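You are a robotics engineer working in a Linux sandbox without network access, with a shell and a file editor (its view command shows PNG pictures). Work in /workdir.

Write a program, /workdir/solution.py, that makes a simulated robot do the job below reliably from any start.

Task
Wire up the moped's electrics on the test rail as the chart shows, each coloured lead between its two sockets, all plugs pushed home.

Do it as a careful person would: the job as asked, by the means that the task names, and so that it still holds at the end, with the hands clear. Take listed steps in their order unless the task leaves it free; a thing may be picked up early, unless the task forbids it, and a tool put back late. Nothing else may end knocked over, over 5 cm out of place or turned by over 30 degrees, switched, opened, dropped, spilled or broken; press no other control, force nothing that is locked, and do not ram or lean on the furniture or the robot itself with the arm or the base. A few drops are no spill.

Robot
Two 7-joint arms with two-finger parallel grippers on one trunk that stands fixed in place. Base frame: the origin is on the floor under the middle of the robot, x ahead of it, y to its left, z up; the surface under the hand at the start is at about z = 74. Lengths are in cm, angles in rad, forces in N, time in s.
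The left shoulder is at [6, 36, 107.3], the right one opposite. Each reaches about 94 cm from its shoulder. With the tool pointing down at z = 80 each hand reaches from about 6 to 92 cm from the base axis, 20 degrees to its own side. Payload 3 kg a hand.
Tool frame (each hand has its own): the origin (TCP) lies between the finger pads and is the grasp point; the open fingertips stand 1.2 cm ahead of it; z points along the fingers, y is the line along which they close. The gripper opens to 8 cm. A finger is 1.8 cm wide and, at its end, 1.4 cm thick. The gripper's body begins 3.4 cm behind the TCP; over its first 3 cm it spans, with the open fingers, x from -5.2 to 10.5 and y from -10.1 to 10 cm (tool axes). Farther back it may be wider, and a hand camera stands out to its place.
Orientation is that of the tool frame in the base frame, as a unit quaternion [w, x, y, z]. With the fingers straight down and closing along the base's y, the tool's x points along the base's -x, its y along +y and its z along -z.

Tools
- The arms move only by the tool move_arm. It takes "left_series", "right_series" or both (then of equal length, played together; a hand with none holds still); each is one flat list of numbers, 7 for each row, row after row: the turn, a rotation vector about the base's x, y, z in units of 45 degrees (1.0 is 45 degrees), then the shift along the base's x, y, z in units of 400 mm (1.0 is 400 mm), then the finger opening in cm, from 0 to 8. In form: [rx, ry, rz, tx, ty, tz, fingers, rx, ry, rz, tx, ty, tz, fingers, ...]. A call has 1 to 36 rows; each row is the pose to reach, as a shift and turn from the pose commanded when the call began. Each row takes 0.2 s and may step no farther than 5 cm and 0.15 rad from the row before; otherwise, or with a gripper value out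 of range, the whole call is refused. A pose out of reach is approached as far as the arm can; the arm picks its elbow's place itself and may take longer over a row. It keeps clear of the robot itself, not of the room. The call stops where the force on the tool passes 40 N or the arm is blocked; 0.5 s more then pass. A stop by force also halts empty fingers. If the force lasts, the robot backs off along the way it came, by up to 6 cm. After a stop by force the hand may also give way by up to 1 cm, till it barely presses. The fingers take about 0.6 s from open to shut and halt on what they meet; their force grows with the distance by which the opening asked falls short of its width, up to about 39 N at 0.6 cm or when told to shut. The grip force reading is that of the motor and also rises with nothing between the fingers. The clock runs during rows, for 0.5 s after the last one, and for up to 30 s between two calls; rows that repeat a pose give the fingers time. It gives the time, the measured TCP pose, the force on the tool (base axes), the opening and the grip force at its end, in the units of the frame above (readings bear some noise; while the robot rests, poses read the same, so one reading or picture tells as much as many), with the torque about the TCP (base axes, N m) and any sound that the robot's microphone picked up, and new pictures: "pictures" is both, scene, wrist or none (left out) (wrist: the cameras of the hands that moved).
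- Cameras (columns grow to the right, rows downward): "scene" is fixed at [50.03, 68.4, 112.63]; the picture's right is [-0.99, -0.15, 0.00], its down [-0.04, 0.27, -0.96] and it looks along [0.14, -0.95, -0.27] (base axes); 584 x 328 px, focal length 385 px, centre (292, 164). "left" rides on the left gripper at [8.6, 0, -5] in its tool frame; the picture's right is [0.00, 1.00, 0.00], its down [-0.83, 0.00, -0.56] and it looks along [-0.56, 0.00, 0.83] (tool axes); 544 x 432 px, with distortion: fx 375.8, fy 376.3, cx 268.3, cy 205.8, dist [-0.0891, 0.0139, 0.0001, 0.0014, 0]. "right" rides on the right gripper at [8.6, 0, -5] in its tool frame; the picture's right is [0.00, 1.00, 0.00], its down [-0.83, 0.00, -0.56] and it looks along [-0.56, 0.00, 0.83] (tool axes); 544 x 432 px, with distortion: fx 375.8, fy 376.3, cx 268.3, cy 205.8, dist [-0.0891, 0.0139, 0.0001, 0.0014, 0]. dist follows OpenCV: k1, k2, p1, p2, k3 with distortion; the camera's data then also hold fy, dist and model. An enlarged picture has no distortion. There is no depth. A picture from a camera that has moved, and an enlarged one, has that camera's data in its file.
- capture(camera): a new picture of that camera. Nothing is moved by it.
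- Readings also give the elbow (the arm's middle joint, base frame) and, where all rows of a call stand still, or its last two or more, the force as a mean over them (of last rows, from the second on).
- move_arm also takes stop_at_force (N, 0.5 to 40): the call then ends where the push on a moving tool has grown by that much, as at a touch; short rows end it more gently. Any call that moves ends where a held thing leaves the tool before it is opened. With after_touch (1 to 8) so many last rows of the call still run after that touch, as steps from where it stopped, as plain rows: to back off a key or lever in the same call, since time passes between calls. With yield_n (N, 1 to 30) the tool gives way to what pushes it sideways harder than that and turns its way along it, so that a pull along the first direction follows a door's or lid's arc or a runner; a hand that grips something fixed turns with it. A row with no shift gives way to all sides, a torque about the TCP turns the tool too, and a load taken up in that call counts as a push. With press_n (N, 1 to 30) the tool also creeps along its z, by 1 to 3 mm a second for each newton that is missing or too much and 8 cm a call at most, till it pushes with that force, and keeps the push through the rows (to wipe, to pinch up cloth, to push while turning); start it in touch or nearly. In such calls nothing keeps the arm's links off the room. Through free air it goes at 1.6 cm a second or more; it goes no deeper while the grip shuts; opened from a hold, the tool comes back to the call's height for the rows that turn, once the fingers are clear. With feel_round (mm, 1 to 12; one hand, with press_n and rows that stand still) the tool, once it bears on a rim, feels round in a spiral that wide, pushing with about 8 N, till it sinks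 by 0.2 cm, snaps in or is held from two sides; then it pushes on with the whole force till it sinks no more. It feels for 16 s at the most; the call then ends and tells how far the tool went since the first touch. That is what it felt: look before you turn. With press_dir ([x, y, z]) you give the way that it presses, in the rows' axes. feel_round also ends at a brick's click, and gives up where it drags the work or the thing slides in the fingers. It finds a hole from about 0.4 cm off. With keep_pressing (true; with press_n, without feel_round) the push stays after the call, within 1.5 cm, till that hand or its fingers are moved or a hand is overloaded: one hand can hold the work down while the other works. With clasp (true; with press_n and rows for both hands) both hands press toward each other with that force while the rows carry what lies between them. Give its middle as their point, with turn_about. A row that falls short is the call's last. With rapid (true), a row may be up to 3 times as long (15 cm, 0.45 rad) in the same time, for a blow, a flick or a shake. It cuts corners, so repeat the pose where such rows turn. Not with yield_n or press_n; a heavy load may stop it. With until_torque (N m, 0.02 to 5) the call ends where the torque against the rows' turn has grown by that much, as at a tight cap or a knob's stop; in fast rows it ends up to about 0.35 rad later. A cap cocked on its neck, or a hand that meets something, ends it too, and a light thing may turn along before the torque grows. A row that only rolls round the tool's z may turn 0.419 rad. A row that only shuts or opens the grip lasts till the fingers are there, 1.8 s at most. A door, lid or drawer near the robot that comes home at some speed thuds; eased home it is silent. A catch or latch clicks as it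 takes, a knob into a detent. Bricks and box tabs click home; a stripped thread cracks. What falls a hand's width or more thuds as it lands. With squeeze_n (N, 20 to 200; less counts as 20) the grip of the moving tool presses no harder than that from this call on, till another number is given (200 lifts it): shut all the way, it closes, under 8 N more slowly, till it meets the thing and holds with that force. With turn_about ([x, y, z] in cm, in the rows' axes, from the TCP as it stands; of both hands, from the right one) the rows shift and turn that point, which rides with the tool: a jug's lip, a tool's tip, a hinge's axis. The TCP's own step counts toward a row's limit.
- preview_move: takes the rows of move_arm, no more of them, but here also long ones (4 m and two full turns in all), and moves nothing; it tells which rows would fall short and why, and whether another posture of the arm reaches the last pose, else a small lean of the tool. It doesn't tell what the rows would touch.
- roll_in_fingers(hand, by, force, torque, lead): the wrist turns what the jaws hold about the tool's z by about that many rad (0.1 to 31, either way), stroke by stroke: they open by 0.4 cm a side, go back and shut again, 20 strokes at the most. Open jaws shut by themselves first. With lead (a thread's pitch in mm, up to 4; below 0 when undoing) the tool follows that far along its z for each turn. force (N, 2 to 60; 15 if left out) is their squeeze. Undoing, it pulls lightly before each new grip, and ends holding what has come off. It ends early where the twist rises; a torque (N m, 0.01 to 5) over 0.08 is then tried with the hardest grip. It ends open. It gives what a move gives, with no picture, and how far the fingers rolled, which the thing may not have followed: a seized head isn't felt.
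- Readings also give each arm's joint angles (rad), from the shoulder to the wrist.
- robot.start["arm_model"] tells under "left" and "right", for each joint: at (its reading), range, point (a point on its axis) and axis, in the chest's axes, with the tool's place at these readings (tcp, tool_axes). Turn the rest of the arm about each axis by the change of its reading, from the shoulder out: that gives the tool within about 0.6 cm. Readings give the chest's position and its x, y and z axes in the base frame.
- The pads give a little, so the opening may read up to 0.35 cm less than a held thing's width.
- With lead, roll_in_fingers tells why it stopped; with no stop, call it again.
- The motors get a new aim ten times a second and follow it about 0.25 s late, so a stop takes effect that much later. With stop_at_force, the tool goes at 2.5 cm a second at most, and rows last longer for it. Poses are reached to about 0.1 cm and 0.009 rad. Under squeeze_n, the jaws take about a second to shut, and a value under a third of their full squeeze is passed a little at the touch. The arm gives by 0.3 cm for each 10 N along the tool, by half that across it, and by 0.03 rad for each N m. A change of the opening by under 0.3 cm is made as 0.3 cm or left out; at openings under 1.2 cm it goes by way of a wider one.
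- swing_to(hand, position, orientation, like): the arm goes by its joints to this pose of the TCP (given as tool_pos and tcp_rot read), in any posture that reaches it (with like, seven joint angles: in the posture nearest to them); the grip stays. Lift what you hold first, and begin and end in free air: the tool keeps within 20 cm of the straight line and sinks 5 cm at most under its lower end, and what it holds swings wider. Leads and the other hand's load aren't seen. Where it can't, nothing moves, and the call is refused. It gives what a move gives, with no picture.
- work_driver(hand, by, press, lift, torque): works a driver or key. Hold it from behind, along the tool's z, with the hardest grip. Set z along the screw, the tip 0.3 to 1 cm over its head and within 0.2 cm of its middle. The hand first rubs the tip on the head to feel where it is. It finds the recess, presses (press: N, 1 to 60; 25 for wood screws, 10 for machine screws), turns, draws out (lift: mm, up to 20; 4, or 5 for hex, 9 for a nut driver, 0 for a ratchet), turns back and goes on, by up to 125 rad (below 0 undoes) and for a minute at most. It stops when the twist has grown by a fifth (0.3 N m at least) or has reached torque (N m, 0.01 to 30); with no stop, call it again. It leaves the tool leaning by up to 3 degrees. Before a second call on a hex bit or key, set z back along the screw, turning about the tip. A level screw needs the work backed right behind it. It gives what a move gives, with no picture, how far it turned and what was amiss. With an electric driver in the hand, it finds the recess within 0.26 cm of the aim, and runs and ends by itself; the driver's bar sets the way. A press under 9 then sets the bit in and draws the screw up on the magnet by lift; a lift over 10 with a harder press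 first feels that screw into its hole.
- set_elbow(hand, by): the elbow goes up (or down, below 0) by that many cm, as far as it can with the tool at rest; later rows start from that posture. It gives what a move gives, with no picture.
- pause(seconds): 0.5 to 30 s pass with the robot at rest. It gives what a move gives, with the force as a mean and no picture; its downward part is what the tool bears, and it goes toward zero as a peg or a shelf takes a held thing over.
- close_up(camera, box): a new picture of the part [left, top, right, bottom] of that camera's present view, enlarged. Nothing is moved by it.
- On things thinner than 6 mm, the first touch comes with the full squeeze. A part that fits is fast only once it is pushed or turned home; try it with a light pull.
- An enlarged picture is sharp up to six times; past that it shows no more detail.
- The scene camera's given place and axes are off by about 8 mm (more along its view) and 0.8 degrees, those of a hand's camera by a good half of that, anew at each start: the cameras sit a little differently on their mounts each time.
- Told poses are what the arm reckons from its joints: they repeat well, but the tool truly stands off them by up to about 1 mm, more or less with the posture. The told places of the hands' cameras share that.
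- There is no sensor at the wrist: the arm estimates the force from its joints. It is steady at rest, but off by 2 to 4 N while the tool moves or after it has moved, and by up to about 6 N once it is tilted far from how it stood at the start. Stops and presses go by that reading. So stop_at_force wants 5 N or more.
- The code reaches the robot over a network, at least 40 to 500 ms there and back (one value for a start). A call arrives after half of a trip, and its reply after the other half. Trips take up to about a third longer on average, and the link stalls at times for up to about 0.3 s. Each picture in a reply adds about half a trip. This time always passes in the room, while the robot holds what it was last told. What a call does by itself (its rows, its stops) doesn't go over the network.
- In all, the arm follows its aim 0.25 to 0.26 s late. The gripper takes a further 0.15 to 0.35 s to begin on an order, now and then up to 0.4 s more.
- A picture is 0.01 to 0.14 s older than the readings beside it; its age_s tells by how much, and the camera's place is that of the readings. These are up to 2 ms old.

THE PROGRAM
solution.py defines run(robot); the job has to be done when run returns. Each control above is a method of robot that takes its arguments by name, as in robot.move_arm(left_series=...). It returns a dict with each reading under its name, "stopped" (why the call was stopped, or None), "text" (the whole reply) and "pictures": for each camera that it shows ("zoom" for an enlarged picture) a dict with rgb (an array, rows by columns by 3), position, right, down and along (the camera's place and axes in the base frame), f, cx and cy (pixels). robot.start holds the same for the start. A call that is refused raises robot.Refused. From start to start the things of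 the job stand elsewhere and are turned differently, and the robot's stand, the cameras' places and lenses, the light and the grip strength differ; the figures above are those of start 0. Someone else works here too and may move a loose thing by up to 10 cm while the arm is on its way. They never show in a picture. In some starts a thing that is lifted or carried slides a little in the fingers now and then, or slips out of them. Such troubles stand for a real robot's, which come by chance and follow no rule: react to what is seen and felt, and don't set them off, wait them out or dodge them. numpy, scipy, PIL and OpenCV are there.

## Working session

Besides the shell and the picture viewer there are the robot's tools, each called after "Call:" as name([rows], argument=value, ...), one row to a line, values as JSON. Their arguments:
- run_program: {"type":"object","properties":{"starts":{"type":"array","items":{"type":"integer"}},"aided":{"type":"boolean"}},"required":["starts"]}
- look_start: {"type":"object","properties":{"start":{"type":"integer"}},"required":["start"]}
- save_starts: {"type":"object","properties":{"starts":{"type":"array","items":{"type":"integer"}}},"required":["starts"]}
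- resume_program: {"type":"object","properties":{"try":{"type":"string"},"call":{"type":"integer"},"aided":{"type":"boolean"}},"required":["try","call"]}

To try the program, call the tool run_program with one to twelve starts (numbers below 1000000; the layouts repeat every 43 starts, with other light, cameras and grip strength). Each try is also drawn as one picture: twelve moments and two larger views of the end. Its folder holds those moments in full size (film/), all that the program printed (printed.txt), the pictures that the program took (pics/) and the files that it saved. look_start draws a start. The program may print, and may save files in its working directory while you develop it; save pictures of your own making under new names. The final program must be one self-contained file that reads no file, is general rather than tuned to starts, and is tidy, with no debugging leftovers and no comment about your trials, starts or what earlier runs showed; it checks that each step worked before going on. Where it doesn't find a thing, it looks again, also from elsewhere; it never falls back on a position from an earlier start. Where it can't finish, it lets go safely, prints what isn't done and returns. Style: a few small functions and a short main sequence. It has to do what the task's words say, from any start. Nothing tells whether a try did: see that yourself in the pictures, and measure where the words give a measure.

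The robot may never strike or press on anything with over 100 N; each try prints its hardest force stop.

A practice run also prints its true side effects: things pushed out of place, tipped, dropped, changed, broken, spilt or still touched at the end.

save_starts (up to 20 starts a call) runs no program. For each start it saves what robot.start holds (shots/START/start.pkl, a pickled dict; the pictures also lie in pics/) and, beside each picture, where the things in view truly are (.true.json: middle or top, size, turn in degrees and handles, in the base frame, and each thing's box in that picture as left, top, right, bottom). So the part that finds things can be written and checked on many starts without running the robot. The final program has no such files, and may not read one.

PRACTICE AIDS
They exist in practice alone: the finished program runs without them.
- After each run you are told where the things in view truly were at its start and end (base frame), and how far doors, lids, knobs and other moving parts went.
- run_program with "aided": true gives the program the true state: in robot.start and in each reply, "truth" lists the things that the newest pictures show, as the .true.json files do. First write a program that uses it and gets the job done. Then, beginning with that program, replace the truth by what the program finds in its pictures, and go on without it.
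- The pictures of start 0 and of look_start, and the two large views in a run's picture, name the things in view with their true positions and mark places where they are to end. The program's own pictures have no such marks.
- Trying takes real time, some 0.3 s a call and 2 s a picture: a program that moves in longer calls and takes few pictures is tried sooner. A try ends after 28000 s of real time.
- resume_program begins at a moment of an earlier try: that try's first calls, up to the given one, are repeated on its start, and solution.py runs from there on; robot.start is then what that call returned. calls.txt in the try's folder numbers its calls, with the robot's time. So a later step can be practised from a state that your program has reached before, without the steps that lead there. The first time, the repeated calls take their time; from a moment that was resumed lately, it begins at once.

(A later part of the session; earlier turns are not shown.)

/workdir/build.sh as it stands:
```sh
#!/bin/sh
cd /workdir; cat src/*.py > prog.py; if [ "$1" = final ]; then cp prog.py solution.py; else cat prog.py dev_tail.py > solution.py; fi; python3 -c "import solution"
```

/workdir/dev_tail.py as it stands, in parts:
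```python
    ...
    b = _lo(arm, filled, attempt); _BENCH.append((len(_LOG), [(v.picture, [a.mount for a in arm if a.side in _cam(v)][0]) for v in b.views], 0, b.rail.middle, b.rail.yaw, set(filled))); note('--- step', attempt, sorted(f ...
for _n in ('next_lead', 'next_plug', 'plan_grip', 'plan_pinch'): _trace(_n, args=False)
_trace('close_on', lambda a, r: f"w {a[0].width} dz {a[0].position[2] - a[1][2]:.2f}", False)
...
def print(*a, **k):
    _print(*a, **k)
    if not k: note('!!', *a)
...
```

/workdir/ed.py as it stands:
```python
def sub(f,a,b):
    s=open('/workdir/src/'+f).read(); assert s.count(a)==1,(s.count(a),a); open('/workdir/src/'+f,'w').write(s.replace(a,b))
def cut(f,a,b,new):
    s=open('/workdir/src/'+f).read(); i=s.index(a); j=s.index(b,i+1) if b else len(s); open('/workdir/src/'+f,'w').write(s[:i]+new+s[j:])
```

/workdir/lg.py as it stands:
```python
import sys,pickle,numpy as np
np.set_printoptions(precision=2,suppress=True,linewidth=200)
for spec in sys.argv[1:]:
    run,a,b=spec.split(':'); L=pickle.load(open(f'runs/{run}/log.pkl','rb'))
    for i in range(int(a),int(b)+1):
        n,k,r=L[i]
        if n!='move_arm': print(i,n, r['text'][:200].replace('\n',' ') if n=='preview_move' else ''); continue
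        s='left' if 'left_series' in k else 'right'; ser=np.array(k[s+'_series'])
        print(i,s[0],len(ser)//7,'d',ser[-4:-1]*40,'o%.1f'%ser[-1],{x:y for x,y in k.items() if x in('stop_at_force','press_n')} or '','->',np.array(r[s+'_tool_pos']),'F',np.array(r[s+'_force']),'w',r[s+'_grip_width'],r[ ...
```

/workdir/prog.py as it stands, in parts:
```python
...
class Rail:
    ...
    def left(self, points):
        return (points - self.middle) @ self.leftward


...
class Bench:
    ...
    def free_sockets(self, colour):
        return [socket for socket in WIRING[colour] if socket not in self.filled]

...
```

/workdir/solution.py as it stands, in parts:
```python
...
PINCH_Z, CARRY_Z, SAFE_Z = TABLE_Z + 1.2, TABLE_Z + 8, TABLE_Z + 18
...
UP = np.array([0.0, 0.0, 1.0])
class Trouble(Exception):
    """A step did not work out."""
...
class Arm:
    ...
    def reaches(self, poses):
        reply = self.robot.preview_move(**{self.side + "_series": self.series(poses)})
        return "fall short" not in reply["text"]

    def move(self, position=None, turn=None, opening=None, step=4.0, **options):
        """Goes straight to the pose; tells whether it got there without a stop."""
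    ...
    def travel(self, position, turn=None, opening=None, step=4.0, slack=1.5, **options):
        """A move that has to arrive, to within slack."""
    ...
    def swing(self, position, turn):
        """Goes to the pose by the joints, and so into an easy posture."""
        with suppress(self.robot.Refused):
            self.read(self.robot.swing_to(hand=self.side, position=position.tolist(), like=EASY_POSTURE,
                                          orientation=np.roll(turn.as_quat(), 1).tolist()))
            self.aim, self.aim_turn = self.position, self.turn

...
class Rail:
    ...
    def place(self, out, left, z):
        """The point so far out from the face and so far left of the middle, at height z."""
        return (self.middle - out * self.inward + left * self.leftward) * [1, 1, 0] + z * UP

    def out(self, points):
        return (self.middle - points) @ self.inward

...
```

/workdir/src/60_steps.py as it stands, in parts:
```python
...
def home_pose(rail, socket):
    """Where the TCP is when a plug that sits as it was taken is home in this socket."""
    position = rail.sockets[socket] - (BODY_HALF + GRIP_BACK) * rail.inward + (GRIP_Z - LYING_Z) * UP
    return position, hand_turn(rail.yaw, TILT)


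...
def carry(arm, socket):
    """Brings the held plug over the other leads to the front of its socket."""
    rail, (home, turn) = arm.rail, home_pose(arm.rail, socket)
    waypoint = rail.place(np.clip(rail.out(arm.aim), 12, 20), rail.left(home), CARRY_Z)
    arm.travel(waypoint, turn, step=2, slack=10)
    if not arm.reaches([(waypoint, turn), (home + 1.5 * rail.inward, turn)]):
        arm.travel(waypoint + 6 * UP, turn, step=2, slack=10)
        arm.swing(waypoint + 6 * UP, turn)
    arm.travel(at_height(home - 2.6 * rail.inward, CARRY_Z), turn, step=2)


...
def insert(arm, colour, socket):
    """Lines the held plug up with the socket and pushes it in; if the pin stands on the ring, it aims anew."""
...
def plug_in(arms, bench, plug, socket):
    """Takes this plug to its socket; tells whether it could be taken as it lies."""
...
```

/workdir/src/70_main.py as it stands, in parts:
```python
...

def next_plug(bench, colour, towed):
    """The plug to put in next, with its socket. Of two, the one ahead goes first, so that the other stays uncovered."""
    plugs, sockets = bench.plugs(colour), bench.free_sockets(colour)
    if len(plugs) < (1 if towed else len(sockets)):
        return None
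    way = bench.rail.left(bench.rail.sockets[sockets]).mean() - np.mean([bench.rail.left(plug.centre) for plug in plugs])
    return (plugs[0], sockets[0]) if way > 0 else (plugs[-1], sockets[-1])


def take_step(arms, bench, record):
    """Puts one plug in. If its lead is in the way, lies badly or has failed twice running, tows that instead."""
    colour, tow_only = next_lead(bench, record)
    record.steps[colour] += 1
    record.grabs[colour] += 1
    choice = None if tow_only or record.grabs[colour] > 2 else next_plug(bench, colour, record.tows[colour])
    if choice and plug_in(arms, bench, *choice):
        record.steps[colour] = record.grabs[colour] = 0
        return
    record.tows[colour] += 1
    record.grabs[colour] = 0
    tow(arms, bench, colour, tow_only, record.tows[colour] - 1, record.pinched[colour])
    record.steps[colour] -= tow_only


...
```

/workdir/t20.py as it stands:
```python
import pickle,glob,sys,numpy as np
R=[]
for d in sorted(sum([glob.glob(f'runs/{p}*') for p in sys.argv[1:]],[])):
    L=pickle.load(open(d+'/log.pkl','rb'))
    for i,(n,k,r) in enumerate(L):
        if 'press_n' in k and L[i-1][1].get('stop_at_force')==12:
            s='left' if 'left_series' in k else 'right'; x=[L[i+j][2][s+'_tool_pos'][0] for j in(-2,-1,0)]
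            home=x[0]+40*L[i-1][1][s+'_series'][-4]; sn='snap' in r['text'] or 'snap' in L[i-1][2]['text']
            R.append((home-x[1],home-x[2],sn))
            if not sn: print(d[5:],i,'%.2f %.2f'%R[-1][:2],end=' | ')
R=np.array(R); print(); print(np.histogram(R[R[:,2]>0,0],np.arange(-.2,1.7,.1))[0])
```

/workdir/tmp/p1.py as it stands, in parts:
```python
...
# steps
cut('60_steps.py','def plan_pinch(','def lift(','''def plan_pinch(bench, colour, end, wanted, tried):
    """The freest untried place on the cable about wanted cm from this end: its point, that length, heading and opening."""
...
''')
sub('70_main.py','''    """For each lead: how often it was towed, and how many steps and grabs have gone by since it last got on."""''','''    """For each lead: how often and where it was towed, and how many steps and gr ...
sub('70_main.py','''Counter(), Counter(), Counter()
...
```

View /workdir/tmp/a.png

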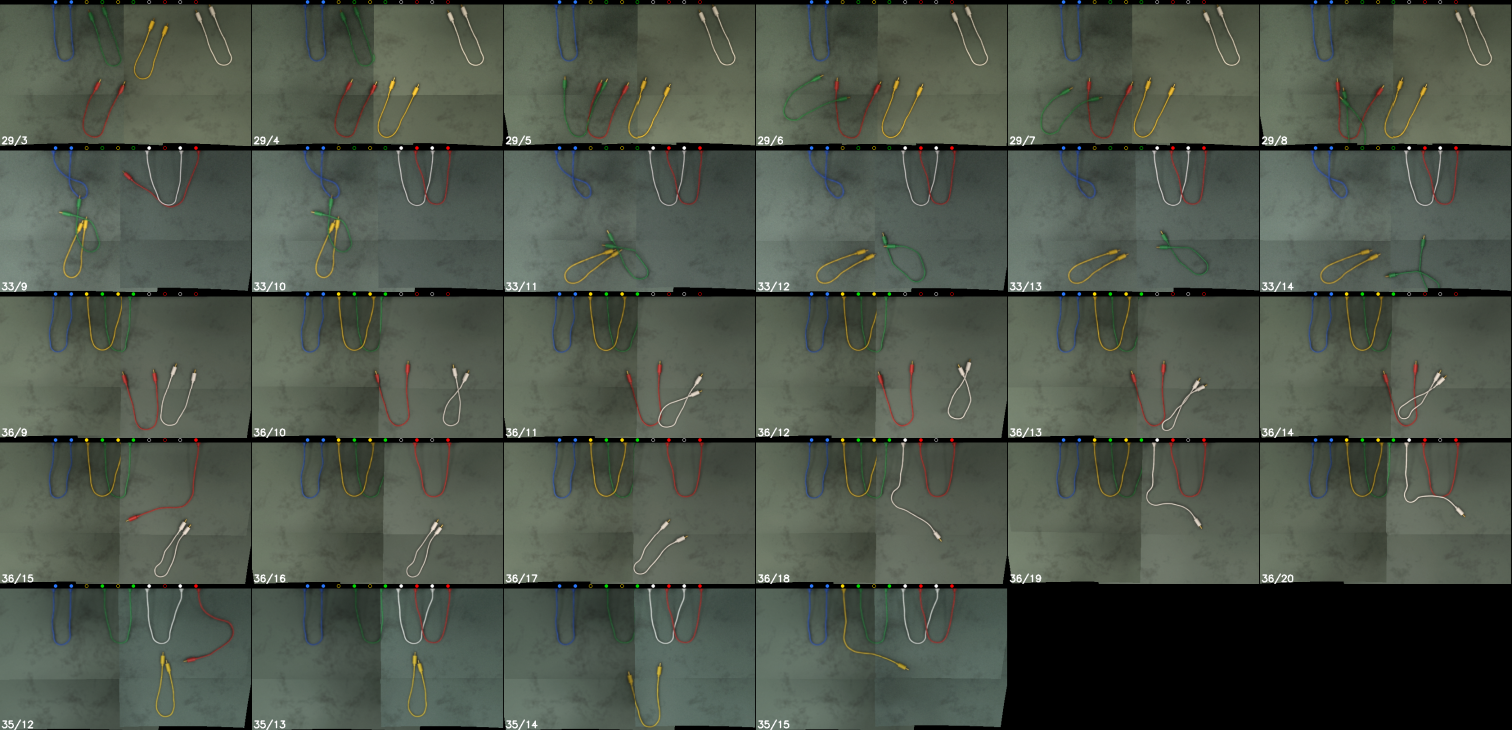

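```bash
cd /workdir && python3 - <<'E'
import sys; sys.path.insert(0,'/workdir')
from ed import sub,cut
cut('70_main.py','def next_plug(','def take_step(','''def next_plugs(bench, colour, towed):
    """The plugs to try, with their sockets. Of two, the one ahead goes first, so that the other stays uncovered."""
    plugs, sockets = bench.plugs(colour), bench.free_sockets(colour)
    if len(plugs) < (1 if towed else len(sockets)):
        return []
    way = bench.rail.left(bench.rail.sockets[sockets]).mean() - np.mean([bench.rail.left(plug.centre) for plug in plugs])
    order = 1 if way > 0 else -1
    return list(zip(plugs[::order], sockets[::order]))[:2 if towed else 1]


''')
sub('70_main.py','''    choice = None if tow_only or record.grabs[colour] > 2 else next_plug(bench, colour, record.tows[colour])
    if choice and plug_in(arms, bench, *choice):''','''    choices = [] if tow_only or record.grabs[colour] > 2 else next_plugs(bench, colour, record.tows[colour])
    if any(plug_in(arms, bench, plug, socket) for plug, socket in choices):''')
E
sed -i "s/'next_plug',/'next_plugs',/" dev_tail.py; sed -i "s/m=re.search(r',(-?\\\\d+)d,.\*m(\\\\S+)\\\\) (\\\\d)',b)/m=re.search(r',(-?\\\\d+)d,.*?m([\\\\d.]+)\\\\) (\\\\d)',b)/" sm.py; grep -n "next_plug" -A1 sm.py | cut -c1-120; ./build.sh
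```

```text
9:        elif b.startswith('next_plug'):
10-            m=re.search(r',(-?\d+)d,.*?m([\d.]+)\) (\d)',b); out.append(f'{m[3]}@{m[1]}'+(f' m{m[2]}' if float(m[2])<
```

Call:
run_program(starts=[37,38,39,40,42,24,30,25])

```text
start 37: the program ran to its end; ended at 728 s after 468 calls; force stops 0; side effects: none; picture: runs/023_start37/film.png
truly, at the start (base frame, cm): blue lead middle [51.1, 25.6, 74.3]; blue plug middle [61.9, 28.0, 74.6], turned -90.0 degrees; blue plug middle [61.9, 23.2, 74.6], turned -90.0 degrees; yellow lead middle [61.1, -8.7, 74.3]; yellow plug middle [70.3, -2.6, 74.6], turned -69.0 degrees; yellow plug middle [72.0, -7.1, 74.6], turned -69.0 degrees; green lead middle [59.1, 19.9, 74.3]; green plug middle [70.1, 21.6, 74.6], turned -94.0 degrees; green plug middle [69.8, 16.8, 74.6], turned -93.0 degrees; white lead middle [57.3, -19.2, 74.3]; white plug middle [65.1, -11.3, 74.6], turned -57.0 degrees; white plug middle [67.7, -15.4, 74.6], turned -57.0 degrees; red lead middle [58.7, 7.7, 74.3]; red plug middle [69.7, 7.2, 74.6], turned -105.0 degrees; red plug middle [68.5, 2.6, 74.6], turned -105.0 degrees; wiring chart middle [92.5, 14.3, 95.8], turned -92.0 degrees
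truly, at the end (base frame, cm): blue lead middle [62.9, 26.2, 76.1]; blue plug middle [73.4, 28.4, 78.0], turned -90.0 degrees; blue plug middle [73.4, 23.2, 78.0], turned -90.0 degrees; yellow lead middle [63.1, 13.2, 76.0]; yellow plug middle [73.4, 18.0, 78.0], turned -90.0 degrees; yellow plug middle [73.4, 7.6, 78.0], turned -90.0 degrees; green lead middle [63.0, 7.6, 76.0]; green plug middle [73.4, 12.8, 78.0], turned -90.0 degrees; green plug middle [73.4, 2.4, 78.0], turned -90.0 degrees; white lead middle [63.0, -7.8, 76.0]; white plug middle [73.4, -2.8, 78.0], turned -90.0 degrees; white plug middle [73.4, -13.2, 78.0], turned -90.0 degrees; red lead middle [63.1, -13.6, 76.1]; red plug middle [73.5, -8.0, 78.0], turned -90.0 degrees; red plug middle [73.4, -18.4, 78.0], turned -90.0 degrees; new bush middle [54.5, 53.0, 75.2], turned -90.0 degrees
All ten plugs are home.

start 38: the program ran to its end; ended at 699 s after 457 calls; force stops 0; side effects: none; picture: runs/023_start38/film.png
truly, at the start (base frame, cm): blue lead middle [54.8, 24.2, 74.3]; blue plug middle [65.8, 23.1, 74.6], turned -108.0 degrees; blue plug middle [64.3, 18.5, 74.6], turned -108.0 degrees; yellow lead middle [60.7, -9.8, 74.5]; yellow plug middle [71.5, -6.9, 74.6], turned -87.0 degrees; yellow plug middle [71.4, -11.8, 74.6], turned -88.0 degrees; green lead middle [55.9, 15.4, 74.3]; green plug middle [66.1, 11.0, 74.6], turned -126.0 degrees; green plug middle [63.3, 7.2, 74.6], turned -126.0 degrees; white lead middle [52.3, -19.1, 74.3]; white plug middle [63.1, -16.8, 74.6], turned -91.0 degrees; white plug middle [63.1, -21.6, 74.6], turned -91.0 degrees; red lead middle [59.2, -5.4, 74.3]; red plug middle [67.6, 1.6, 74.6], turned -62.0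 degrees; red plug middle [69.2, -1.2, 74.6], turned -55.0 degrees; new bush middle [54.5, 48.0, 75.2], turned -90.0 degrees
truly, at the end (base frame, cm): blue lead middle [62.9, 20.5, 76.1]; blue plug middle [73.4, 23.4, 78.0], turned -90.0 degrees; blue plug middle [73.4, 18.2, 78.0], turned -90.0 degrees; yellow lead middle [63.1, 7.6, 76.0]; yellow plug middle [73.4, 13.0, 78.0], turned -90.0 degrees; yellow plug middle [73.4, 2.6, 78.0], turned -90.0 degrees; green lead middle [63.0, 2.5, 76.1]; green plug middle [73.4, 7.8, 78.0], turned -90.0 degrees; green plug middle [73.4, -2.6, 78.0], turned -90.0 degrees; white lead middle [63.0, -12.9, 76.1]; white plug middle [73.4, -7.8, 78.0], turned -90.0 degrees; white plug middle [73.4, -18.2, 78.0], turned -90.0 degrees; red lead middle [63.1, -18.7, 76.1]; red plug middle [73.4, -13.0, 78.0], turned -90.0 degrees; red plug middle [73.4, -23.4, 78.0], turned -90.0 degrees; new bush middle [54.5, 48.0, 75.2], turned -90.0 degrees
All ten plugs are home.

start 39: the program ran to its end; ended at 751 s after 435 calls; force stops 2, the hardest at 51 N; side effects: none; picture: runs/023_start39/film.png
truly, at the start (base frame, cm): blue lead middle [57.9, 26.4, 74.3]; blue plug middle [67.8, 21.5, 74.6], turned -129.0 degrees; blue plug middle [64.8, 17.8, 74.6], turned -129.0 degrees; yellow lead middle [58.5, -9.4, 74.3]; yellow plug middle [69.5, -8.5, 74.6], turned -98.0 degrees; yellow plug middle [68.8, -13.3, 74.6], turned -98.0 degrees; green lead middle [60.8, 14.3, 74.3]; green plug middle [71.9, 16.7, 74.6], turned -103.0 degrees; green plug middle [70.9, 12.1, 74.6], turned -103.0 degrees; white lead middle [49.5, -14.8, 74.3]; white plug middle [60.1, -17.8, 74.6], turned -118.0 degrees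; white plug middle [57.9, -22.0, 74.6], turned -118.0 degrees; red lead middle [57.8, 3.3, 74.3]; red plug middle [68.8, 3.7, 74.6], turned -101.0 degrees; red plug middle [67.9, -1.1, 74.6], turned -101.0 degrees; wiring chart middle [92.8, -12.2, 95.8], turned -89.0 degrees
truly, at the end (base frame, cm): blue lead middle [63.0, 21.8, 76.0]; blue plug middle [73.4, 23.4, 78.0], turned -90.0 degrees; blue plug middle [73.4, 18.2, 78.0], turned -90.0 degrees; yellow lead middle [63.1, 8.4, 76.1]; yellow plug middle [73.4, 13.0, 78.0], turned -90.0 degrees; yellow plug middle [73.4, 2.6, 78.0], turned -90.0 degrees; green lead middle [63.3, 1.1, 76.0]; green plug middle [73.4, 7.8, 78.0], turned -90.0 degrees; green plug middle [73.4, -2.6, 78.0], turned -90.0 degrees; white lead middle [63.0, -12.9, 76.0]; white plug middle [73.4, -7.8, 78.0], turned -90.0 degrees; white plug middle [73.4, -18.2, 78.0], turned -90.0 degrees; red lead middle [63.0, -18.3, 76.1]; red plug middle [73.4, -13.0, 78.0], turned -90.0 degrees; red plug middle [73.4, -23.4, 78.0], turned -90.0 degrees; new bush middle [54.5, 48.0, 75.2], turned -90.0 degrees
All ten plugs are home.

start 40: the program ran to its end; ended at 651 s after 432 calls; force stops 0; side effects: none; picture: runs/023_start40/film.png
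truly, at the start (base frame, cm): blue lead middle [52.6, 19.8, 74.3]; blue plug middle [63.5, 21.9, 74.6], turned -90.0 degrees; blue plug middle [63.4, 17.0, 74.6], turned -92.0 degrees; yellow lead middle [58.3, -11.0, 74.3]; yellow plug middle [69.0, -8.4, 74.6], turned -89.0 degrees; yellow plug middle [69.1, -13.2, 74.6], turned -89.0 degrees; green lead middle [55.7, 12.4, 74.3]; green plug middle [66.8, 11.0, 74.6], turned -110.0 degrees; green plug middle [64.9, 6.6, 74.6], turned -111.0 degrees; white lead middle [60.5, -25.6, 74.3]; white plug middle [71.5, -24.4, 74.6], turned -96.0 degrees; white plug middle [71.0, -29.2, 74.6], turned -96.0 degrees; red lead middle [60.0, -2.6, 74.3]; red plug middle [70.3, 1.3, 74.6], turned -82.0 degrees; red plug middle [71.0, -3.4, 74.6], turned -82.0 degrees
truly, at the end (base frame, cm): blue lead middle [62.9, 21.2, 76.1]; blue plug middle [73.4, 23.4, 78.0], turned -90.0 degrees; blue plug middle [73.4, 18.2, 78.0], turned -90.0 degrees; yellow lead middle [63.0, 8.0, 76.1]; yellow plug middle [73.4, 13.0, 78.0], turned -90.0 degrees; yellow plug middle [73.4, 2.6, 78.0], turned -90.0 degrees; green lead middle [63.0, 2.7, 76.1]; green plug middle [73.4, 7.8, 78.0], turned -90.0 degrees; green plug middle [73.4, -2.6, 78.0], turned -90.0 degrees; white lead middle [63.1, -12.3, 76.0]; white plug middle [73.4, -7.8, 78.0], turned -90.0 degrees; white plug middle [73.4, -18.2, 78.0], turned -90.0 degrees; red lead middle [63.1, -18.9, 76.1]; red plug middle [73.4, -13.0, 78.0], turned -90.0 degrees; red plug middle [73.4, -23.4, 78.0], turned -90.0 degrees; new bush middle [54.5, 48.0, 75.2], turned -90.0 degrees
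All ten plugs are home.

start 42: the program ran to its end; ended at 694 s after 429 calls; force stops 0; side effects: none; picture: runs/023_start42/film.png
truly, at the start (base frame, cm): blue lead middle [50.3, 8.7, 74.3]; blue plug middle [61.1, 10.9, 74.6], turned -91.0 degrees; blue plug middle [61.0, 6.1, 74.6], turned -91.0 degrees; yellow lead middle [62.4, -9.8, 74.3]; yellow plug middle [73.2, -11.0, 74.6], turned -107.0 degrees; yellow plug middle [72.0, -15.6, 74.6], turned -110.0 degrees; green lead middle [64.7, 4.1, 74.5]; green plug middle [76.3, 6.8, 74.6], turned -85.0 degrees; green plug middle [74.5, 1.7, 74.6], turned -83.0 degrees; white lead middle [65.1, -26.3, 74.3]; white plug middle [75.6, -22.7, 74.6], turned -84.0 degrees; white plug middle [76.1, -27.5, 74.6], turned -84.0 degrees; red lead middle [61.8, -2.0, 74.3]; red plug middle [73.4, -1.4, 74.6], turned -91.0 degrees; red plug middle [71.3, -5.5, 74.6], turned -97.0 degrees; new bush middle [65.5, 43.0, 75.2], turned -90.0 degrees
truly, at the end (base frame, cm): blue lead middle [67.9, 16.5, 76.1]; blue plug middle [78.4, 18.4, 78.0], turned -90.0 degrees; blue plug middle [78.4, 13.2, 78.0], turned -90.0 degrees; yellow lead middle [68.1, 3.6, 76.1]; yellow plug middle [78.4, 8.0, 78.0], turned -90.0 degrees; yellow plug middle [78.4, -2.4, 78.0], turned -90.0 degrees; green lead middle [68.1, -2.5, 76.0]; green plug middle [78.4, 2.8, 78.0], turned -90.0 degrees; green plug middle [78.4, -7.6, 78.0], turned -90.0 degrees; white lead middle [68.0, -18.1, 76.1]; white plug middle [78.4, -12.8, 78.0], turned -90.0 degrees; white plug middle [78.4, -23.2, 78.0], turned -90.0 degrees; red lead middle [68.0, -23.4, 76.1]; red plug middle [78.4, -18.0, 78.0], turned -90.0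 degrees; red plug middle [78.4, -28.4, 78.0], turned -90.0 degrees; new bush middle [59.5, 43.0, 75.2], turned -90.0 degrees
All ten plugs are home.

start 24: the program ran to its end; ended at 670 s after 442 calls; force stops 0; side effects: none; picture: runs/023_start24/film.png
truly, at the start (base frame, cm): blue lead middle [56.3, 9.0, 74.3]; blue plug middle [66.5, 13.2, 74.6], turned -80.0 degrees; blue plug middle [67.3, 8.4, 74.6], turned -80.0 degrees; yellow lead middle [57.2, -21.3, 74.3]; yellow plug middle [67.5, -17.2, 74.6], turned -81.0 degrees; yellow plug middle [68.2, -21.9, 74.6], turned -81.0 degrees; green lead middle [60.2, 0.5, 74.3]; green plug middle [71.0, 3.2, 74.6], turned -89.0 degrees; green plug middle [71.1, -1.6, 74.6], turned -89.0 degrees; white lead middle [61.6, -36.6, 74.3]; white plug middle [71.7, -32.0, 74.6], turned -78.0 degrees; white plug middle [72.6, -36.7, 74.6], turned -78.0 degrees; red lead middle [62.7, -14.4, 74.3]; red plug middle [72.9, -10.9, 74.6], turned -79.0 degrees; red plug middle [73.8, -15.7, 74.6], turned -79.0 degrees; new bush middle [59.5, 38.0, 75.2], turned -90.0 degrees
truly, at the end (base frame, cm): blue lead middle [67.9, 10.5, 76.1]; blue plug middle [78.4, 13.4, 78.0], turned -90.0 degrees; blue plug middle [78.4, 8.2, 78.0], turned -90.0 degrees; yellow lead middle [68.1, -2.8, 76.0]; yellow plug middle [78.4, 3.0, 78.0], turned -90.0 degrees; yellow plug middle [78.4, -7.4, 78.0], turned -90.0 degrees; green lead middle [68.0, -7.5, 76.1]; green plug middle [78.4, -2.2, 78.0], turned -90.0 degrees; green plug middle [78.5, -12.6, 78.0], turned -90.0 degrees; white lead middle [68.0, -22.9, 76.0]; white plug middle [78.5, -17.8, 78.0], turned -90.0 degrees; white plug middle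 [78.4, -28.2, 78.0], turned -90.0 degrees; red lead middle [68.1, -28.3, 76.1]; red plug middle [78.5, -23.0, 78.0], turned -90.0 degrees; red plug middle [78.5, -33.4, 78.0], turned -90.0 degrees; new bush middle [59.5, 44.0, 75.2], turned -90.0 degrees
All ten plugs are home.

start 30: the program ran to its end; ended at 783 s after 486 calls; force stops 0; side effects: none; picture: runs/023_start30/film.png
truly, at the start (base frame, cm): blue lead middle [60.7, 24.2, 74.3]; blue plug middle [71.0, 28.3, 74.6], turned -81.0 degrees; blue plug middle [71.7, 23.5, 74.6], turned -81.0 degrees; yellow lead middle [60.8, -5.0, 74.3]; yellow plug middle [71.6, -7.1, 74.6], turned -113.0 degrees; yellow plug middle [69.7, -11.5, 74.6], turned -113.0 degrees; green lead middle [51.7, 5.2, 74.3]; green plug middle [62.1, 9.1, 74.6], turned -82.0 degrees; green plug middle [62.7, 4.4, 74.6], turned -82.0 degrees; white lead middle [49.3, -13.5, 74.3]; white plug middle [60.1, -11.3, 74.6], turned -91.0 degrees; white plug middle [60.0, -16.1, 74.6], turned -91.0 degrees; red lead middle [61.4, 2.8, 74.4]; red plug middle [72.0, 5.6, 74.6], turned -126.0 degrees; red plug middle [69.2, 1.7, 74.6], turned -126.0 degrees; new bush middle [54.5, 48.0, 75.2], turned -90.0 degrees
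truly, at the end (base frame, cm): blue lead middle [63.0, 21.6, 76.0]; blue plug middle [73.4, 23.4, 78.0], turned -90.0 degrees; blue plug middle [73.4, 18.2, 78.0], turned -90.0 degrees; yellow lead middle [63.1, 8.7, 76.1]; yellow plug middle [73.4, 13.0, 78.0], turned -90.0 degrees; yellow plug middle [73.4, 2.6, 78.0], turned -90.0 degrees; green lead middle [63.1, 2.2, 76.0]; green plug middle [73.4, 7.8, 78.0], turned -90.0 degrees; green plug middle [73.4, -2.6, 78.0], turned -90.0 degrees; white lead middle [63.0, -13.0, 76.0]; white plug middle [73.4, -7.8, 78.0], turned -90.0 degrees; white plug middle [73.4, -18.2, 78.0], turned -90.0 degrees; red lead middle [63.9, -20.8, 76.2]; red plug middle [73.4, -13.0, 78.0], turned -90.0 degrees; red plug middle [73.5, -23.4, 78.0], turned -90.0 degrees; new bush middle [54.5, 48.0, 75.2], turned -90.0 degrees
All ten plugs are home.

start 25: the program ran to its end; ended at 821 s after 488 calls; force stops 0; side effects: none; picture: runs/023_start25/film.png
truly, at the start (base frame, cm): blue lead middle [59.2, 13.9, 74.3]; blue plug middle [70.2, 13.3, 74.6], turned -105.0 degrees; blue plug middle [69.0, 8.7, 74.6], turned -105.0 degrees; yellow lead middle [52.1, -13.4, 74.4]; yellow plug middle [63.0, -10.7, 74.6], turned -89.0 degrees; yellow plug middle [62.8, -15.6, 74.7], turned -87.0 degrees; green lead middle [50.8, -0.7, 74.3]; green plug middle [61.8, 0.5, 74.6], turned -97.0 degrees; green plug middle [61.2, -4.2, 74.6], turned -96.0 degrees; white lead middle [46.2, -23.1, 74.3]; white plug middle [57.0, -20.6, 74.6], turned -89.0 degrees; white plug middle [57.0, -25.4, 74.6], turned -89.0 degrees; red lead middle [61.3, -15.4, 74.3]; red plug middle [71.9, -12.4, 74.6], turned -87.0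 degrees; red plug middle [72.2, -17.2, 74.6], turned -87.0 degrees; new bush middle [54.5, 38.0, 75.2], turned -90.0 degrees
truly, at the end (base frame, cm): blue lead middle [62.9, 10.5, 76.1]; blue plug middle [73.4, 13.4, 78.0], turned -90.0 degrees; blue plug middle [73.4, 8.2, 78.0], turned -90.0 degrees; yellow lead middle [63.1, -1.6, 76.0]; yellow plug middle [73.4, 3.0, 78.0], turned -90.0 degrees; yellow plug middle [73.4, -7.4, 78.0], turned -90.0 degrees; green lead middle [63.1, -7.8, 76.0]; green plug middle [73.4, -2.2, 78.0], turned -90.0 degrees; green plug middle [73.5, -12.6, 78.0], turned -90.0 degrees; white lead middle [63.1, -22.7, 76.0]; white plug middle [73.5, -17.8, 78.0], turned -90.0 degrees; white plug middle [73.5, -28.2, 78.0], turned -90.0 degrees; red lead middle [63.1, -28.8, 76.0]; red plug middle [73.5, -23.0, 78.0], turned -90.0 degrees; red plug middle [73.5, -33.4, 78.0], turned -90.0 degrees; new bush middle [54.5, 44.0, 75.2], turned -90.0 degrees
Setback: the right hand did not get to its place (it fell short)
All ten plugs are home.
```

```bash
cd /workdir; python3 sm.py 023 | cut -c1-520; grep -h find_held runs/023_*/notes.txt | python3 -c "
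import sys,re,numpy as np
R=np.array([[float(x) for x in re.search(r'p(-?[\d.]+),m([\d.]+)\) \[\s*(\S+)\s+(\S+)\s+([^\s\]]+)',l).groups()] for l in sys.stdin]); np.set_printoptions(precision=2,suppress=True); print(len(R)); print(np.percentile(R,[0,5,50,95,100],axis=0))"; python3 t20.py 023; grep -H -B1 -A1 STOP runs/023_*/notes.txt | cut -c10-170
```

```text
023_start24 |0 B 1@10 held(p1.0 m1.00 x-0.38 z0.23) |1 B 0@45 held(p-1.0 m1.00 x-0.28 z0.27) |2 Y! tow20 |3 R! tow20 |4 G 5@1 |5 G 3@44 held(p-1.3 m1.00 x-0.38 z0.28) |6 W 6@12 |7 W 8@-47 held(p3.3 m1.00 x-0.29 z0.02) NOSNAP gap8=0.30 |8 Y 4@-55 |9 Y 2@112 held(p1.0 m1.00 x-0.38 z0.21) |10 R 9@39 |11 R 7@118 <443 All ten plugs are home.> [443 670s] end cpu 39
023_start25 |0 B 1@-15 |1 B 0@1 |2 G! tow20 |3 Y 2@2 unclear tow20 |4 Y 2@-7 |5 Y 4@-114 |6 R! tow20 |7 G 5@-9 <265 hole not found 5 -10> |8 G 3@104 |9 W 6@1 held(p-1.5 m0.88 x-0.29 z-0.23) |10 W 8@-69 |11 R 9@-4 noreach SWING <393 the right hand did not get to its place (it fell short)> |12 R 9@-14 noreach SWING |13 R 7@106 <484 hole not found 8 -10> <488 All ten plugs are home.> [488 821s] end cpu 44
023_start30 |0 B 1@9 unclear tow20 |1 B 0@33 noreach SWING |2 B 1@-100 |3 Y! tow20 |4 W 6@-1 |5 W 8@-57 |6 R! tow18 |7 G 5@19 unclear tow5 |8 G 5@2 |9 G 3@106 |10 Y 2@-20 |11 Y 4@-121 |12 R 7@6 |13 R 9@-135 <476 hole not found 5 -10> <480 hole not found 7 -10> <482 hole not found 8 -10> <486 All ten plugs are home.> [486 783s] end cpu 46
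023_start37 |0 R! tow20 |1 G 5@-4 |2 G 3@43 |3 B 0@-0 |4 B 1@-45 |5 Y! tow20 |6 W 6@33 held(p-0.7 m0.98 x-0.29 z-0.24) |7 W 8@-31 |8 Y 2@-6 |9 Y 4@-121 unclear tow5 |10 Y 4@-119 |11 R 9@21 |12 R 7@127 held(p2.8 m1.00 x-0.0 z-0.02) gap7=0.16 NOSNAP <469 All ten plugs are home.> [469 728s] end cpu 42
023_start38 |0 R! tow25 |1 G 5@-36 |2 G 3@39 |3 B 1@-18 |4 B 0@18 |5 Y 2@4 unclear tow20 |6 W 6@-1 |7 W 8@-51 |8 Y 4@-59 unclear unclear tow6n |9 Y 4@-53 |10 Y 2@107 |11 R 9@16 |12 R 7@117 <458 All ten plugs are home.> [458 699s] end cpu 44
023_start39 |0 Y! tow19 |1 W 6@-28 |2 W 8@-72 STOP:the force on the tool passed its limit at 43 N (the  |3 R 9@-10 |4 R 7@51 STOP:the force on the tool passed its limit at 51 N (the  |5 B! tow20 |6 G 5@-13 <237 hole not found 5 -10> |7 G 3@30 |8 B 0@28 noreach SWING held(p-3.0 m1.00 x-0.2 z-0.01) |9 B 1@-111 |10 Y 2@-23 <374 hole not found 2 -10> |11 Y 4@-114 <427 hole not found 6 -10> <433 hole not found 9 -10> <435 All ten plugs are home.> [435 751s] end cpu 38
023_start40 |0 B 0@-0 |1 B 1@-41 |2 R! tow20 |3 G 5@-21 |4 G 3@37 |5 Y 2@2 |6 Y 4@-49 |7 W 6@-7 unclear tow20 |8 W 6@-40 |9 W 8@-114 |10 R 9@6 |11 R 7@115 <433 All ten plugs are home.> [433 651s] end cpu 40
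023_start42 |0 Y! tow20 |1 W 6@7 |2 W 8@-29 |3 R 9@-6 |4 R 7@54 |5 G 5@7 <215 hole not found 5 -10> |6 G 3@26 unclear tow5 |7 G 3@55 |8 B 0@-1 |9 B 1@-79 |10 Y 2@-12 |11 Y 4@-117 <430 All ten plugs are home.> [430 694s] end cpu 41
80
[[-3.    0.88 -0.39 -0.14 -0.24]
 [-1.7   0.94 -0.38 -0.05 -0.07]
 [-0.5   1.   -0.1   0.01  0.01]
 [ 1.    1.    0.1   0.09  0.16]
 [ 3.3   1.    0.29  0.12  0.28]]
023_start24 265 0.52 0.43 | 
[ 0  0  0  3  9 19 11 15  9  3  0  0  3  4  1  2  0  0]
start39/notes.txt-[110 191s] find_held_plug -> x(p-0.5,m0.98) [-0.19  0.02  0.02]
start39/notes.txt:[113 198s]    STOP stopped in row 10 (right hand): the force on the tool passed its limit at 43 N (the readings are from after th
start39/notes.txt-[113 198s] press moved 0.53 snap False,True

start39/notes.txt-[175 296s] find_held_plug -> x(p0.0,m1.00) [0.   0.   0.02]
start39/notes.txt:[178 303s]    STOP stopped in row 10 (right hand): the force on the tool passed its limit at 51 N (the readings are from after th
start39/notes.txt-[178 303s] press moved 1.18 snap False,True
```

```bash
cd /workdir && J=1 python3 lg.py 023_start25:378:428 | grep -E "^[0-9]+ (r|swing|preview)" | cut -c1-200 | sed "s/'stop_at_force'/saf/; s/'press_n'/P/" | tr -s ' ' | head -44; grep -E "swing|preview" runs/023_start25/notes.txt | cut -c1-230
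```

```text
379 r 1 d [ 2.65 -0.12 -2.49] o2.4 -> [ 48.56 -16.5 79.51] F [-2.7 0.1 -2.4] w 2.41 0.1 [-2. -0.5 2.5 2.6 -0.4 -0.2 1. ]
380 r 7 d [ 0. -0.01 -3.62] o2.4 {saf: 8} -> [ 48.57 -16.47 75.9 ] F [-0.3 -0.3 -1. ] w 2.41 0.1 [-2.1 -0.6 2.5 2.6 -0.3 -0.3 1. ]
381 r 5 d [ 0. 0. -0.4] o2.4 {saf: 8} -> [ 48.57 -16.49 75.47] F [-0.2 -0.6 0.6] w 2.41 0.2 [-2.1 -0.6 2.5 2.6 -0.3 -0.3 1. ]
382 r 1 d [0. 0. 0.] o0.0 -> [ 48.56 -16.49 75.47] F [ 0.1 -0.4 0.2] w 1.18 29.0 [-2.1 -0.6 2.5 2.6 -0.3 -0.3 1. ]
383 r 4 d [0. 0. 6.55] o0.0 {saf: 12} -> [ 48.5 -16.54 81.98] F [ 0.8 -0.1 -3.3] w 1.18 29.0 [-2. -0.4 2.4 2.7 -0.4 -0.1 1. ]
384 r 9 d [ 6. -16.81 0. ] o0.0 -> [ 54.57 -33.32 82.02] F [ 1.9 1.1 -2.2] w 1.18 29.0 [-2.8 -0.4 2.7 2.6 -0.8 -0.2 0.7]
385 preview_move right hand would fall short: row 2 (row 2: joint 6, 7 at its end (1 is at the shoulder); short by 8.9 cm and 0.017 rad; another posture of the arm reaches the last pose)
386 r 3 d [ 0. -0. 5.99] o0.0 -> [ 54.54 -33.3 87.97] F [-0.9 -1.9 -2.2] w 1.18 28.7 [-2.3 -0.5 2.1 2.3 -2. -0.5 2. ]
387 r 9 d [15.61 -0. -5.99] o0.0 -> [ 62.21 -33.37 84.86] F [ 0.5 0.7 -0.9] w 1.18 29.1 [-2.5 -0.7 2.2 2. -1.9 -0.6 2.1]
388 r 1 d [ 0. 0. -2.86] o0.0 {saf: 12} -> [ 62.23 -33.39 82.01] F [0.3 0.7 0.2] w 1.18 28.7 [-2.5 -0.8 2.3 2. -1.8 -0.5 2. ]
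389 r 9 d [-15.74 4.85 0. ] o0.0 {saf: 12} -> [ 46.49 -28.55 81.98] F [ 0.8 0.3 -1.5] w 1.18 28.7 [-2. -0.5 2. 2.8 -1. -0.5 1.2]
390 r 7 d [ 0. 0. -6.15] o0.0 {saf: 8} -> [ 46.46 -28.55 75.87] F [-1.2 -0.5 -1.5] w 1.18 28.8 [-2.3 -0.6 2.5 2.8 -0.4 -0.6 0.7]
391 r 1 d [0. 0. 0.] o4.5 -> [ 46.45 -28.55 75.87] F [-0.8 -0.5 -1.3] w 4.48 0.0 [-2.3 -0.6 2.5 2.8 -0.4 -0.6 0.7]
392 r 5 d [ 0. 0. 16.15] o4.5 {saf: 12} -> [ 46.43 -28.51 92.05] F [-0.1 0.5 -4.3] w 4.48 0.1 [-0.3 -0.2 0.6 2.9 0.2 0. 0.1]
393 r 6 d [11.77 5.97 15.97] o2.4 -> [ 58.21 -22.58 108.04] F [-1.7 -1.2 0.1] w 2.37 0.0 [-0.3 0.2 0.6 1.8 -0. 1.5 0.3]
395 r 4 d [-14.99 0.03 -0.03] o2.4 -> [ 43.31 -22.53 107.89] F [-0.7 -2. -0.4] w 2.37 0.1 [-0.3 -0.3 0.6 2.3 0.2 1.4 0.1]
402 preview_move every row is in reach
403 r 6 d [ 0.97 -5.38 -15.94] o2.4 -> [ 44.23 -27.94 92.06] F [ 0.4 -0.6 -0.9] w 2.37 0.0 [-0.5 -0.3 0.9 2.9 0.3 0.1 0.4]
404 r 3 d [ 0. 0.01 -10.08] o2.4 -> [ 44.32 -27.87 81.94] F [-0.1 -0.2 -0.8] w 2.37 0.0 [-1.9 -0.3 2.2 2.9 -0.1 -0.3 0.7]
406 r 1 d [ 2.48 -0.62 -2.49] o2.4 -> [ 46.83 -28.54 79.49] F [-1. 0.9 -0.3] w 2.37 0.1 [-2.2 -0.4 2.4 2.8 -0.2 -0.3 0.8]
407 r 7 d [-0.03 0.01 -3.62] o2.4 {saf: 8} -> [ 46.77 -28.58 75.79] F [-0.6 -0.1 1.4] w 2.37 0.2 [-2.2 -0.6 2.5 2.7 -0.3 -0.4 0.9]
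408 r 5 d [ 0. 0. -0.4] o2.4 {saf: 8} -> [ 46.75 -28.57 75.47] F [0.2 0. 3.2] w 2.37 0.0 [-2.2 -0.6 2.5 2.7 -0.3 -0.5 0.9]
409 r 1 d [0. 0. 0.] o0.0 -> [ 46.71 -28.58 75.45] F [-1. -1.3 4. ] w 1.18 29.5 [-2.2 -0.6 2.5 2.7 -0.3 -0.5 0.9]
410 r 4 d [0. 0. 6.55] o0.0 {saf: 12} -> [ 46.7 -28.55 81.95] F [-1.3 -0.8 -3.3] w 1.18 28.6 [-2. -0.4 2.3 2.8 -0.3 -0.3 0.8]
411 r 5 d [ 7.82 -4.8 0. ] o0.0 -> [ 54.48 -33.32 81.89] F [-0.4 0.9 -0.5] w 1.18 29.6 [-2.8 -0.4 2.7 2.6 -0.7 -0.2 0.7]
412 preview_move right hand would fall short: row 2 (row 2: joint 6, 7 at its end (1 is at the shoulder); short by 8.9 cm and 0.017 rad; another posture of the arm reaches the last pose)
413 r 4 d [ 0.04 -0. 6.04] o0.0 -> [ 54.42 -33.28 87.87] F [ 0.2 1.3 -2.7] w 1.18 28.9 [-2.9 -0.1 2.9 2.7 -0.3 -0.1 0.4]
414 swing_to 
415 r 9 d [15.6 -0.02 -6.01] o0.0 -> [ 70.15 -33.31 81.98] F [-1.6 0.8 0.1] w 1.18 29.6 [-0.4 0.7 0.4 2. -1. 0.2 0.8]
416 r 3 d [ 0.01 -0. -4.26] o0.0 -> [ 70.12 -33.31 77.74] F [0.4 0.2 0.1] w 1.18 29.2 [-0.3 0.7 0.3 2. -1.1 0.1 0.9]
418 r 1 d [ 0. 0. -0.9] o0.0 -> [ 70.13 -33.36 76.79] F [ 0.3 -0.3 -0.5] w 1.18 29.3 [-0.3 0.8 0.3 2. -1.1 0.1 0.9]
420 r 3 d [ 0.92 -0.07 2. ] o0.0 -> [ 71.13 -33.41 78.86] F [-0.7 1. -2.9] w 1.18 28.5 [-0.4 0.7 0.3 2. -1. 0.2 0.8]
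421 r 6 d [ 1.77 0.01 -0.02] o0.0 {saf: 12} -> [ 71.6 -33.38 78.81] F [-1.2 1.1 -1.4] w 1.18 29.0 STOP [-0.4 0.8 0.3 1.9 -1. 0.2 0.8]
422 r 10 d [0. 0. 0.] o0.0 {P: 28} -> [ 72.86 -33.41 78.91] F [-28.1 0.6 -3. ] w 1.18 29.2 snap [-0.4 0.8 0.4 1.9 -1. 0.2 0.8]
423 r 1 d [-0.59 0.01 -0.13] o0.0 -> [ 72.86 -33.41 78.91] F [-10.7 1.2 -3.7] w 1.18 29.3 [-0.4 0.8 0.4 1.9 -1. 0.2 0.8]
424 r 1 d [0. 0. 0.] o2.4 -> [ 72.87 -33.42 78.92] F [-0.1 0.8 -1.7] w 2.37 0.1 [-0.4 0.8 0.4 1.9 -1. 0.2 0.8]
425 r 2 d [-2.21 -0.01 5.58] o2.4 {saf: 14} -> [ 70.95 -33.49 84.7 ] F [ 0.2 0.3 -3.5] w 2.37 0.1 [-0.5 0.6 0.4 2. -0.9 0.3 0.7]
426 r 3 d [0.84 0.18 3.27] o2.4 -> [ 71.8 -33.23 87.97] F [-1.7 -0.4 -1.3] w 2.37 0.1 [-0.6 0.7 0.7 1.8 -0.5 0.9 0.4]
428 r 7 d [-13.56 7.54 20. ] o2.4 -> [ 58.28 -25.71 108. ] F [ 0.5 -0.6 -0.9] w 2.37 0.1 [-0.7 0.2 1. 1.8 -0.1 1.5 0.3]
[118 185s] swing right [ 46. -46. 108.] [ 46.05 -46.03 108.07] 4.48
[183 306s] swing right [ 43.24 -27.4  107.99] [ 43.23 -27.45 107.98] 2.37
[210 355s] swing right [ 46. -46. 108.] [ 46.02 -46.07 108.02] 2.37
[275 475s] swing right [ 46. -46. 108.] [ 45.97 -46.03 108.03] 2.41
[309 531s] swing left [ 46.  46. 108.] [ 46.07  45.98 108.  ] 2.37
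[386 649s]    preview right right hand would fall short: row 2 (row 2: joint 6, 7 at its end (1 is at the shoulder); short by 8.9 cm and 0.017 rad; another posture of the arm reaches the l
[387 652s] swing right [ 54.57 -33.32  88.  ] [ 54.54 -33.3   87.97] 1.18
[413 706s]    preview right right hand would fall short: row 2 (row 2: joint 6, 7 at its end (1 is at the shoulder); short by 8.9 cm and 0.017 rad; another posture of the arm reaches the l
[415 714s] swing right [ 54.57 -33.32  88.  ] [ 54.57 -33.29  88.01] 1.18
[464 792s] swing right [ 46. -46. 108.] [ 45.98 -45.95 107.95] 2.41
```

```bash
cd /workdir && python3 - <<'E'
import sys; sys.path.insert(0,'/workdir')
from ed import sub,cut
sub('60_steps.py','''    if not arm.reaches([(waypoint, turn), (home + 1.5 * rail.inward, turn)]):
        arm.travel(waypoint + 6 * UP, turn, step=2, slack=10)
        arm.swing(waypoint + 6 * UP, turn)
''','''    for higher in (6, 12):
        if arm.reaches([(waypoint, turn), (home + 1.5 * rail.inward, turn)]):
            break
        arm.travel(waypoint + higher * UP, turn, step=2, slack=10)
        arm.swing(waypoint + higher * UP, turn)
''')
E
cat > dev_drop.py <<'E'

# ---- fault injection (development only)
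_carry, _N = carry, [0, 0]
def carry(arm, socket):
    _N[0] += 1
    rng = np.random.default_rng(int(abs(arm.rail.middle[1] * 1e5)) + _N[0])
    if _N[0] in (4, 7, 10, 12):
        home, turn = home_pose(arm.rail, socket)
        if rng.random() < 0.5:
            _carry(arm, socket); where = 'at the rail'
        else:
            waypoint = arm.rail.place(np.clip(arm.rail.out(arm.aim), 12, 20), arm.rail.left(home), CARRY_Z); f = rng.uniform(0.3, 1)
            arm.travel(arm.aim + f * (waypoint - arm.aim), Rotation.from_rotvec(f * (turn * arm.aim_turn.inv()).as_rotvec()) * arm.aim_turn, step=2, slack=10); where = 'on the way'
        arm.move(opening=2.2); arm.width = 0
        raise Trouble('INJECTED DROP ' + where)
    _carry(arm, socket)
E
./build.sh && cat dev_drop.py >> solution.py && python3 -c "import solution"
```

```text
(no output)
```

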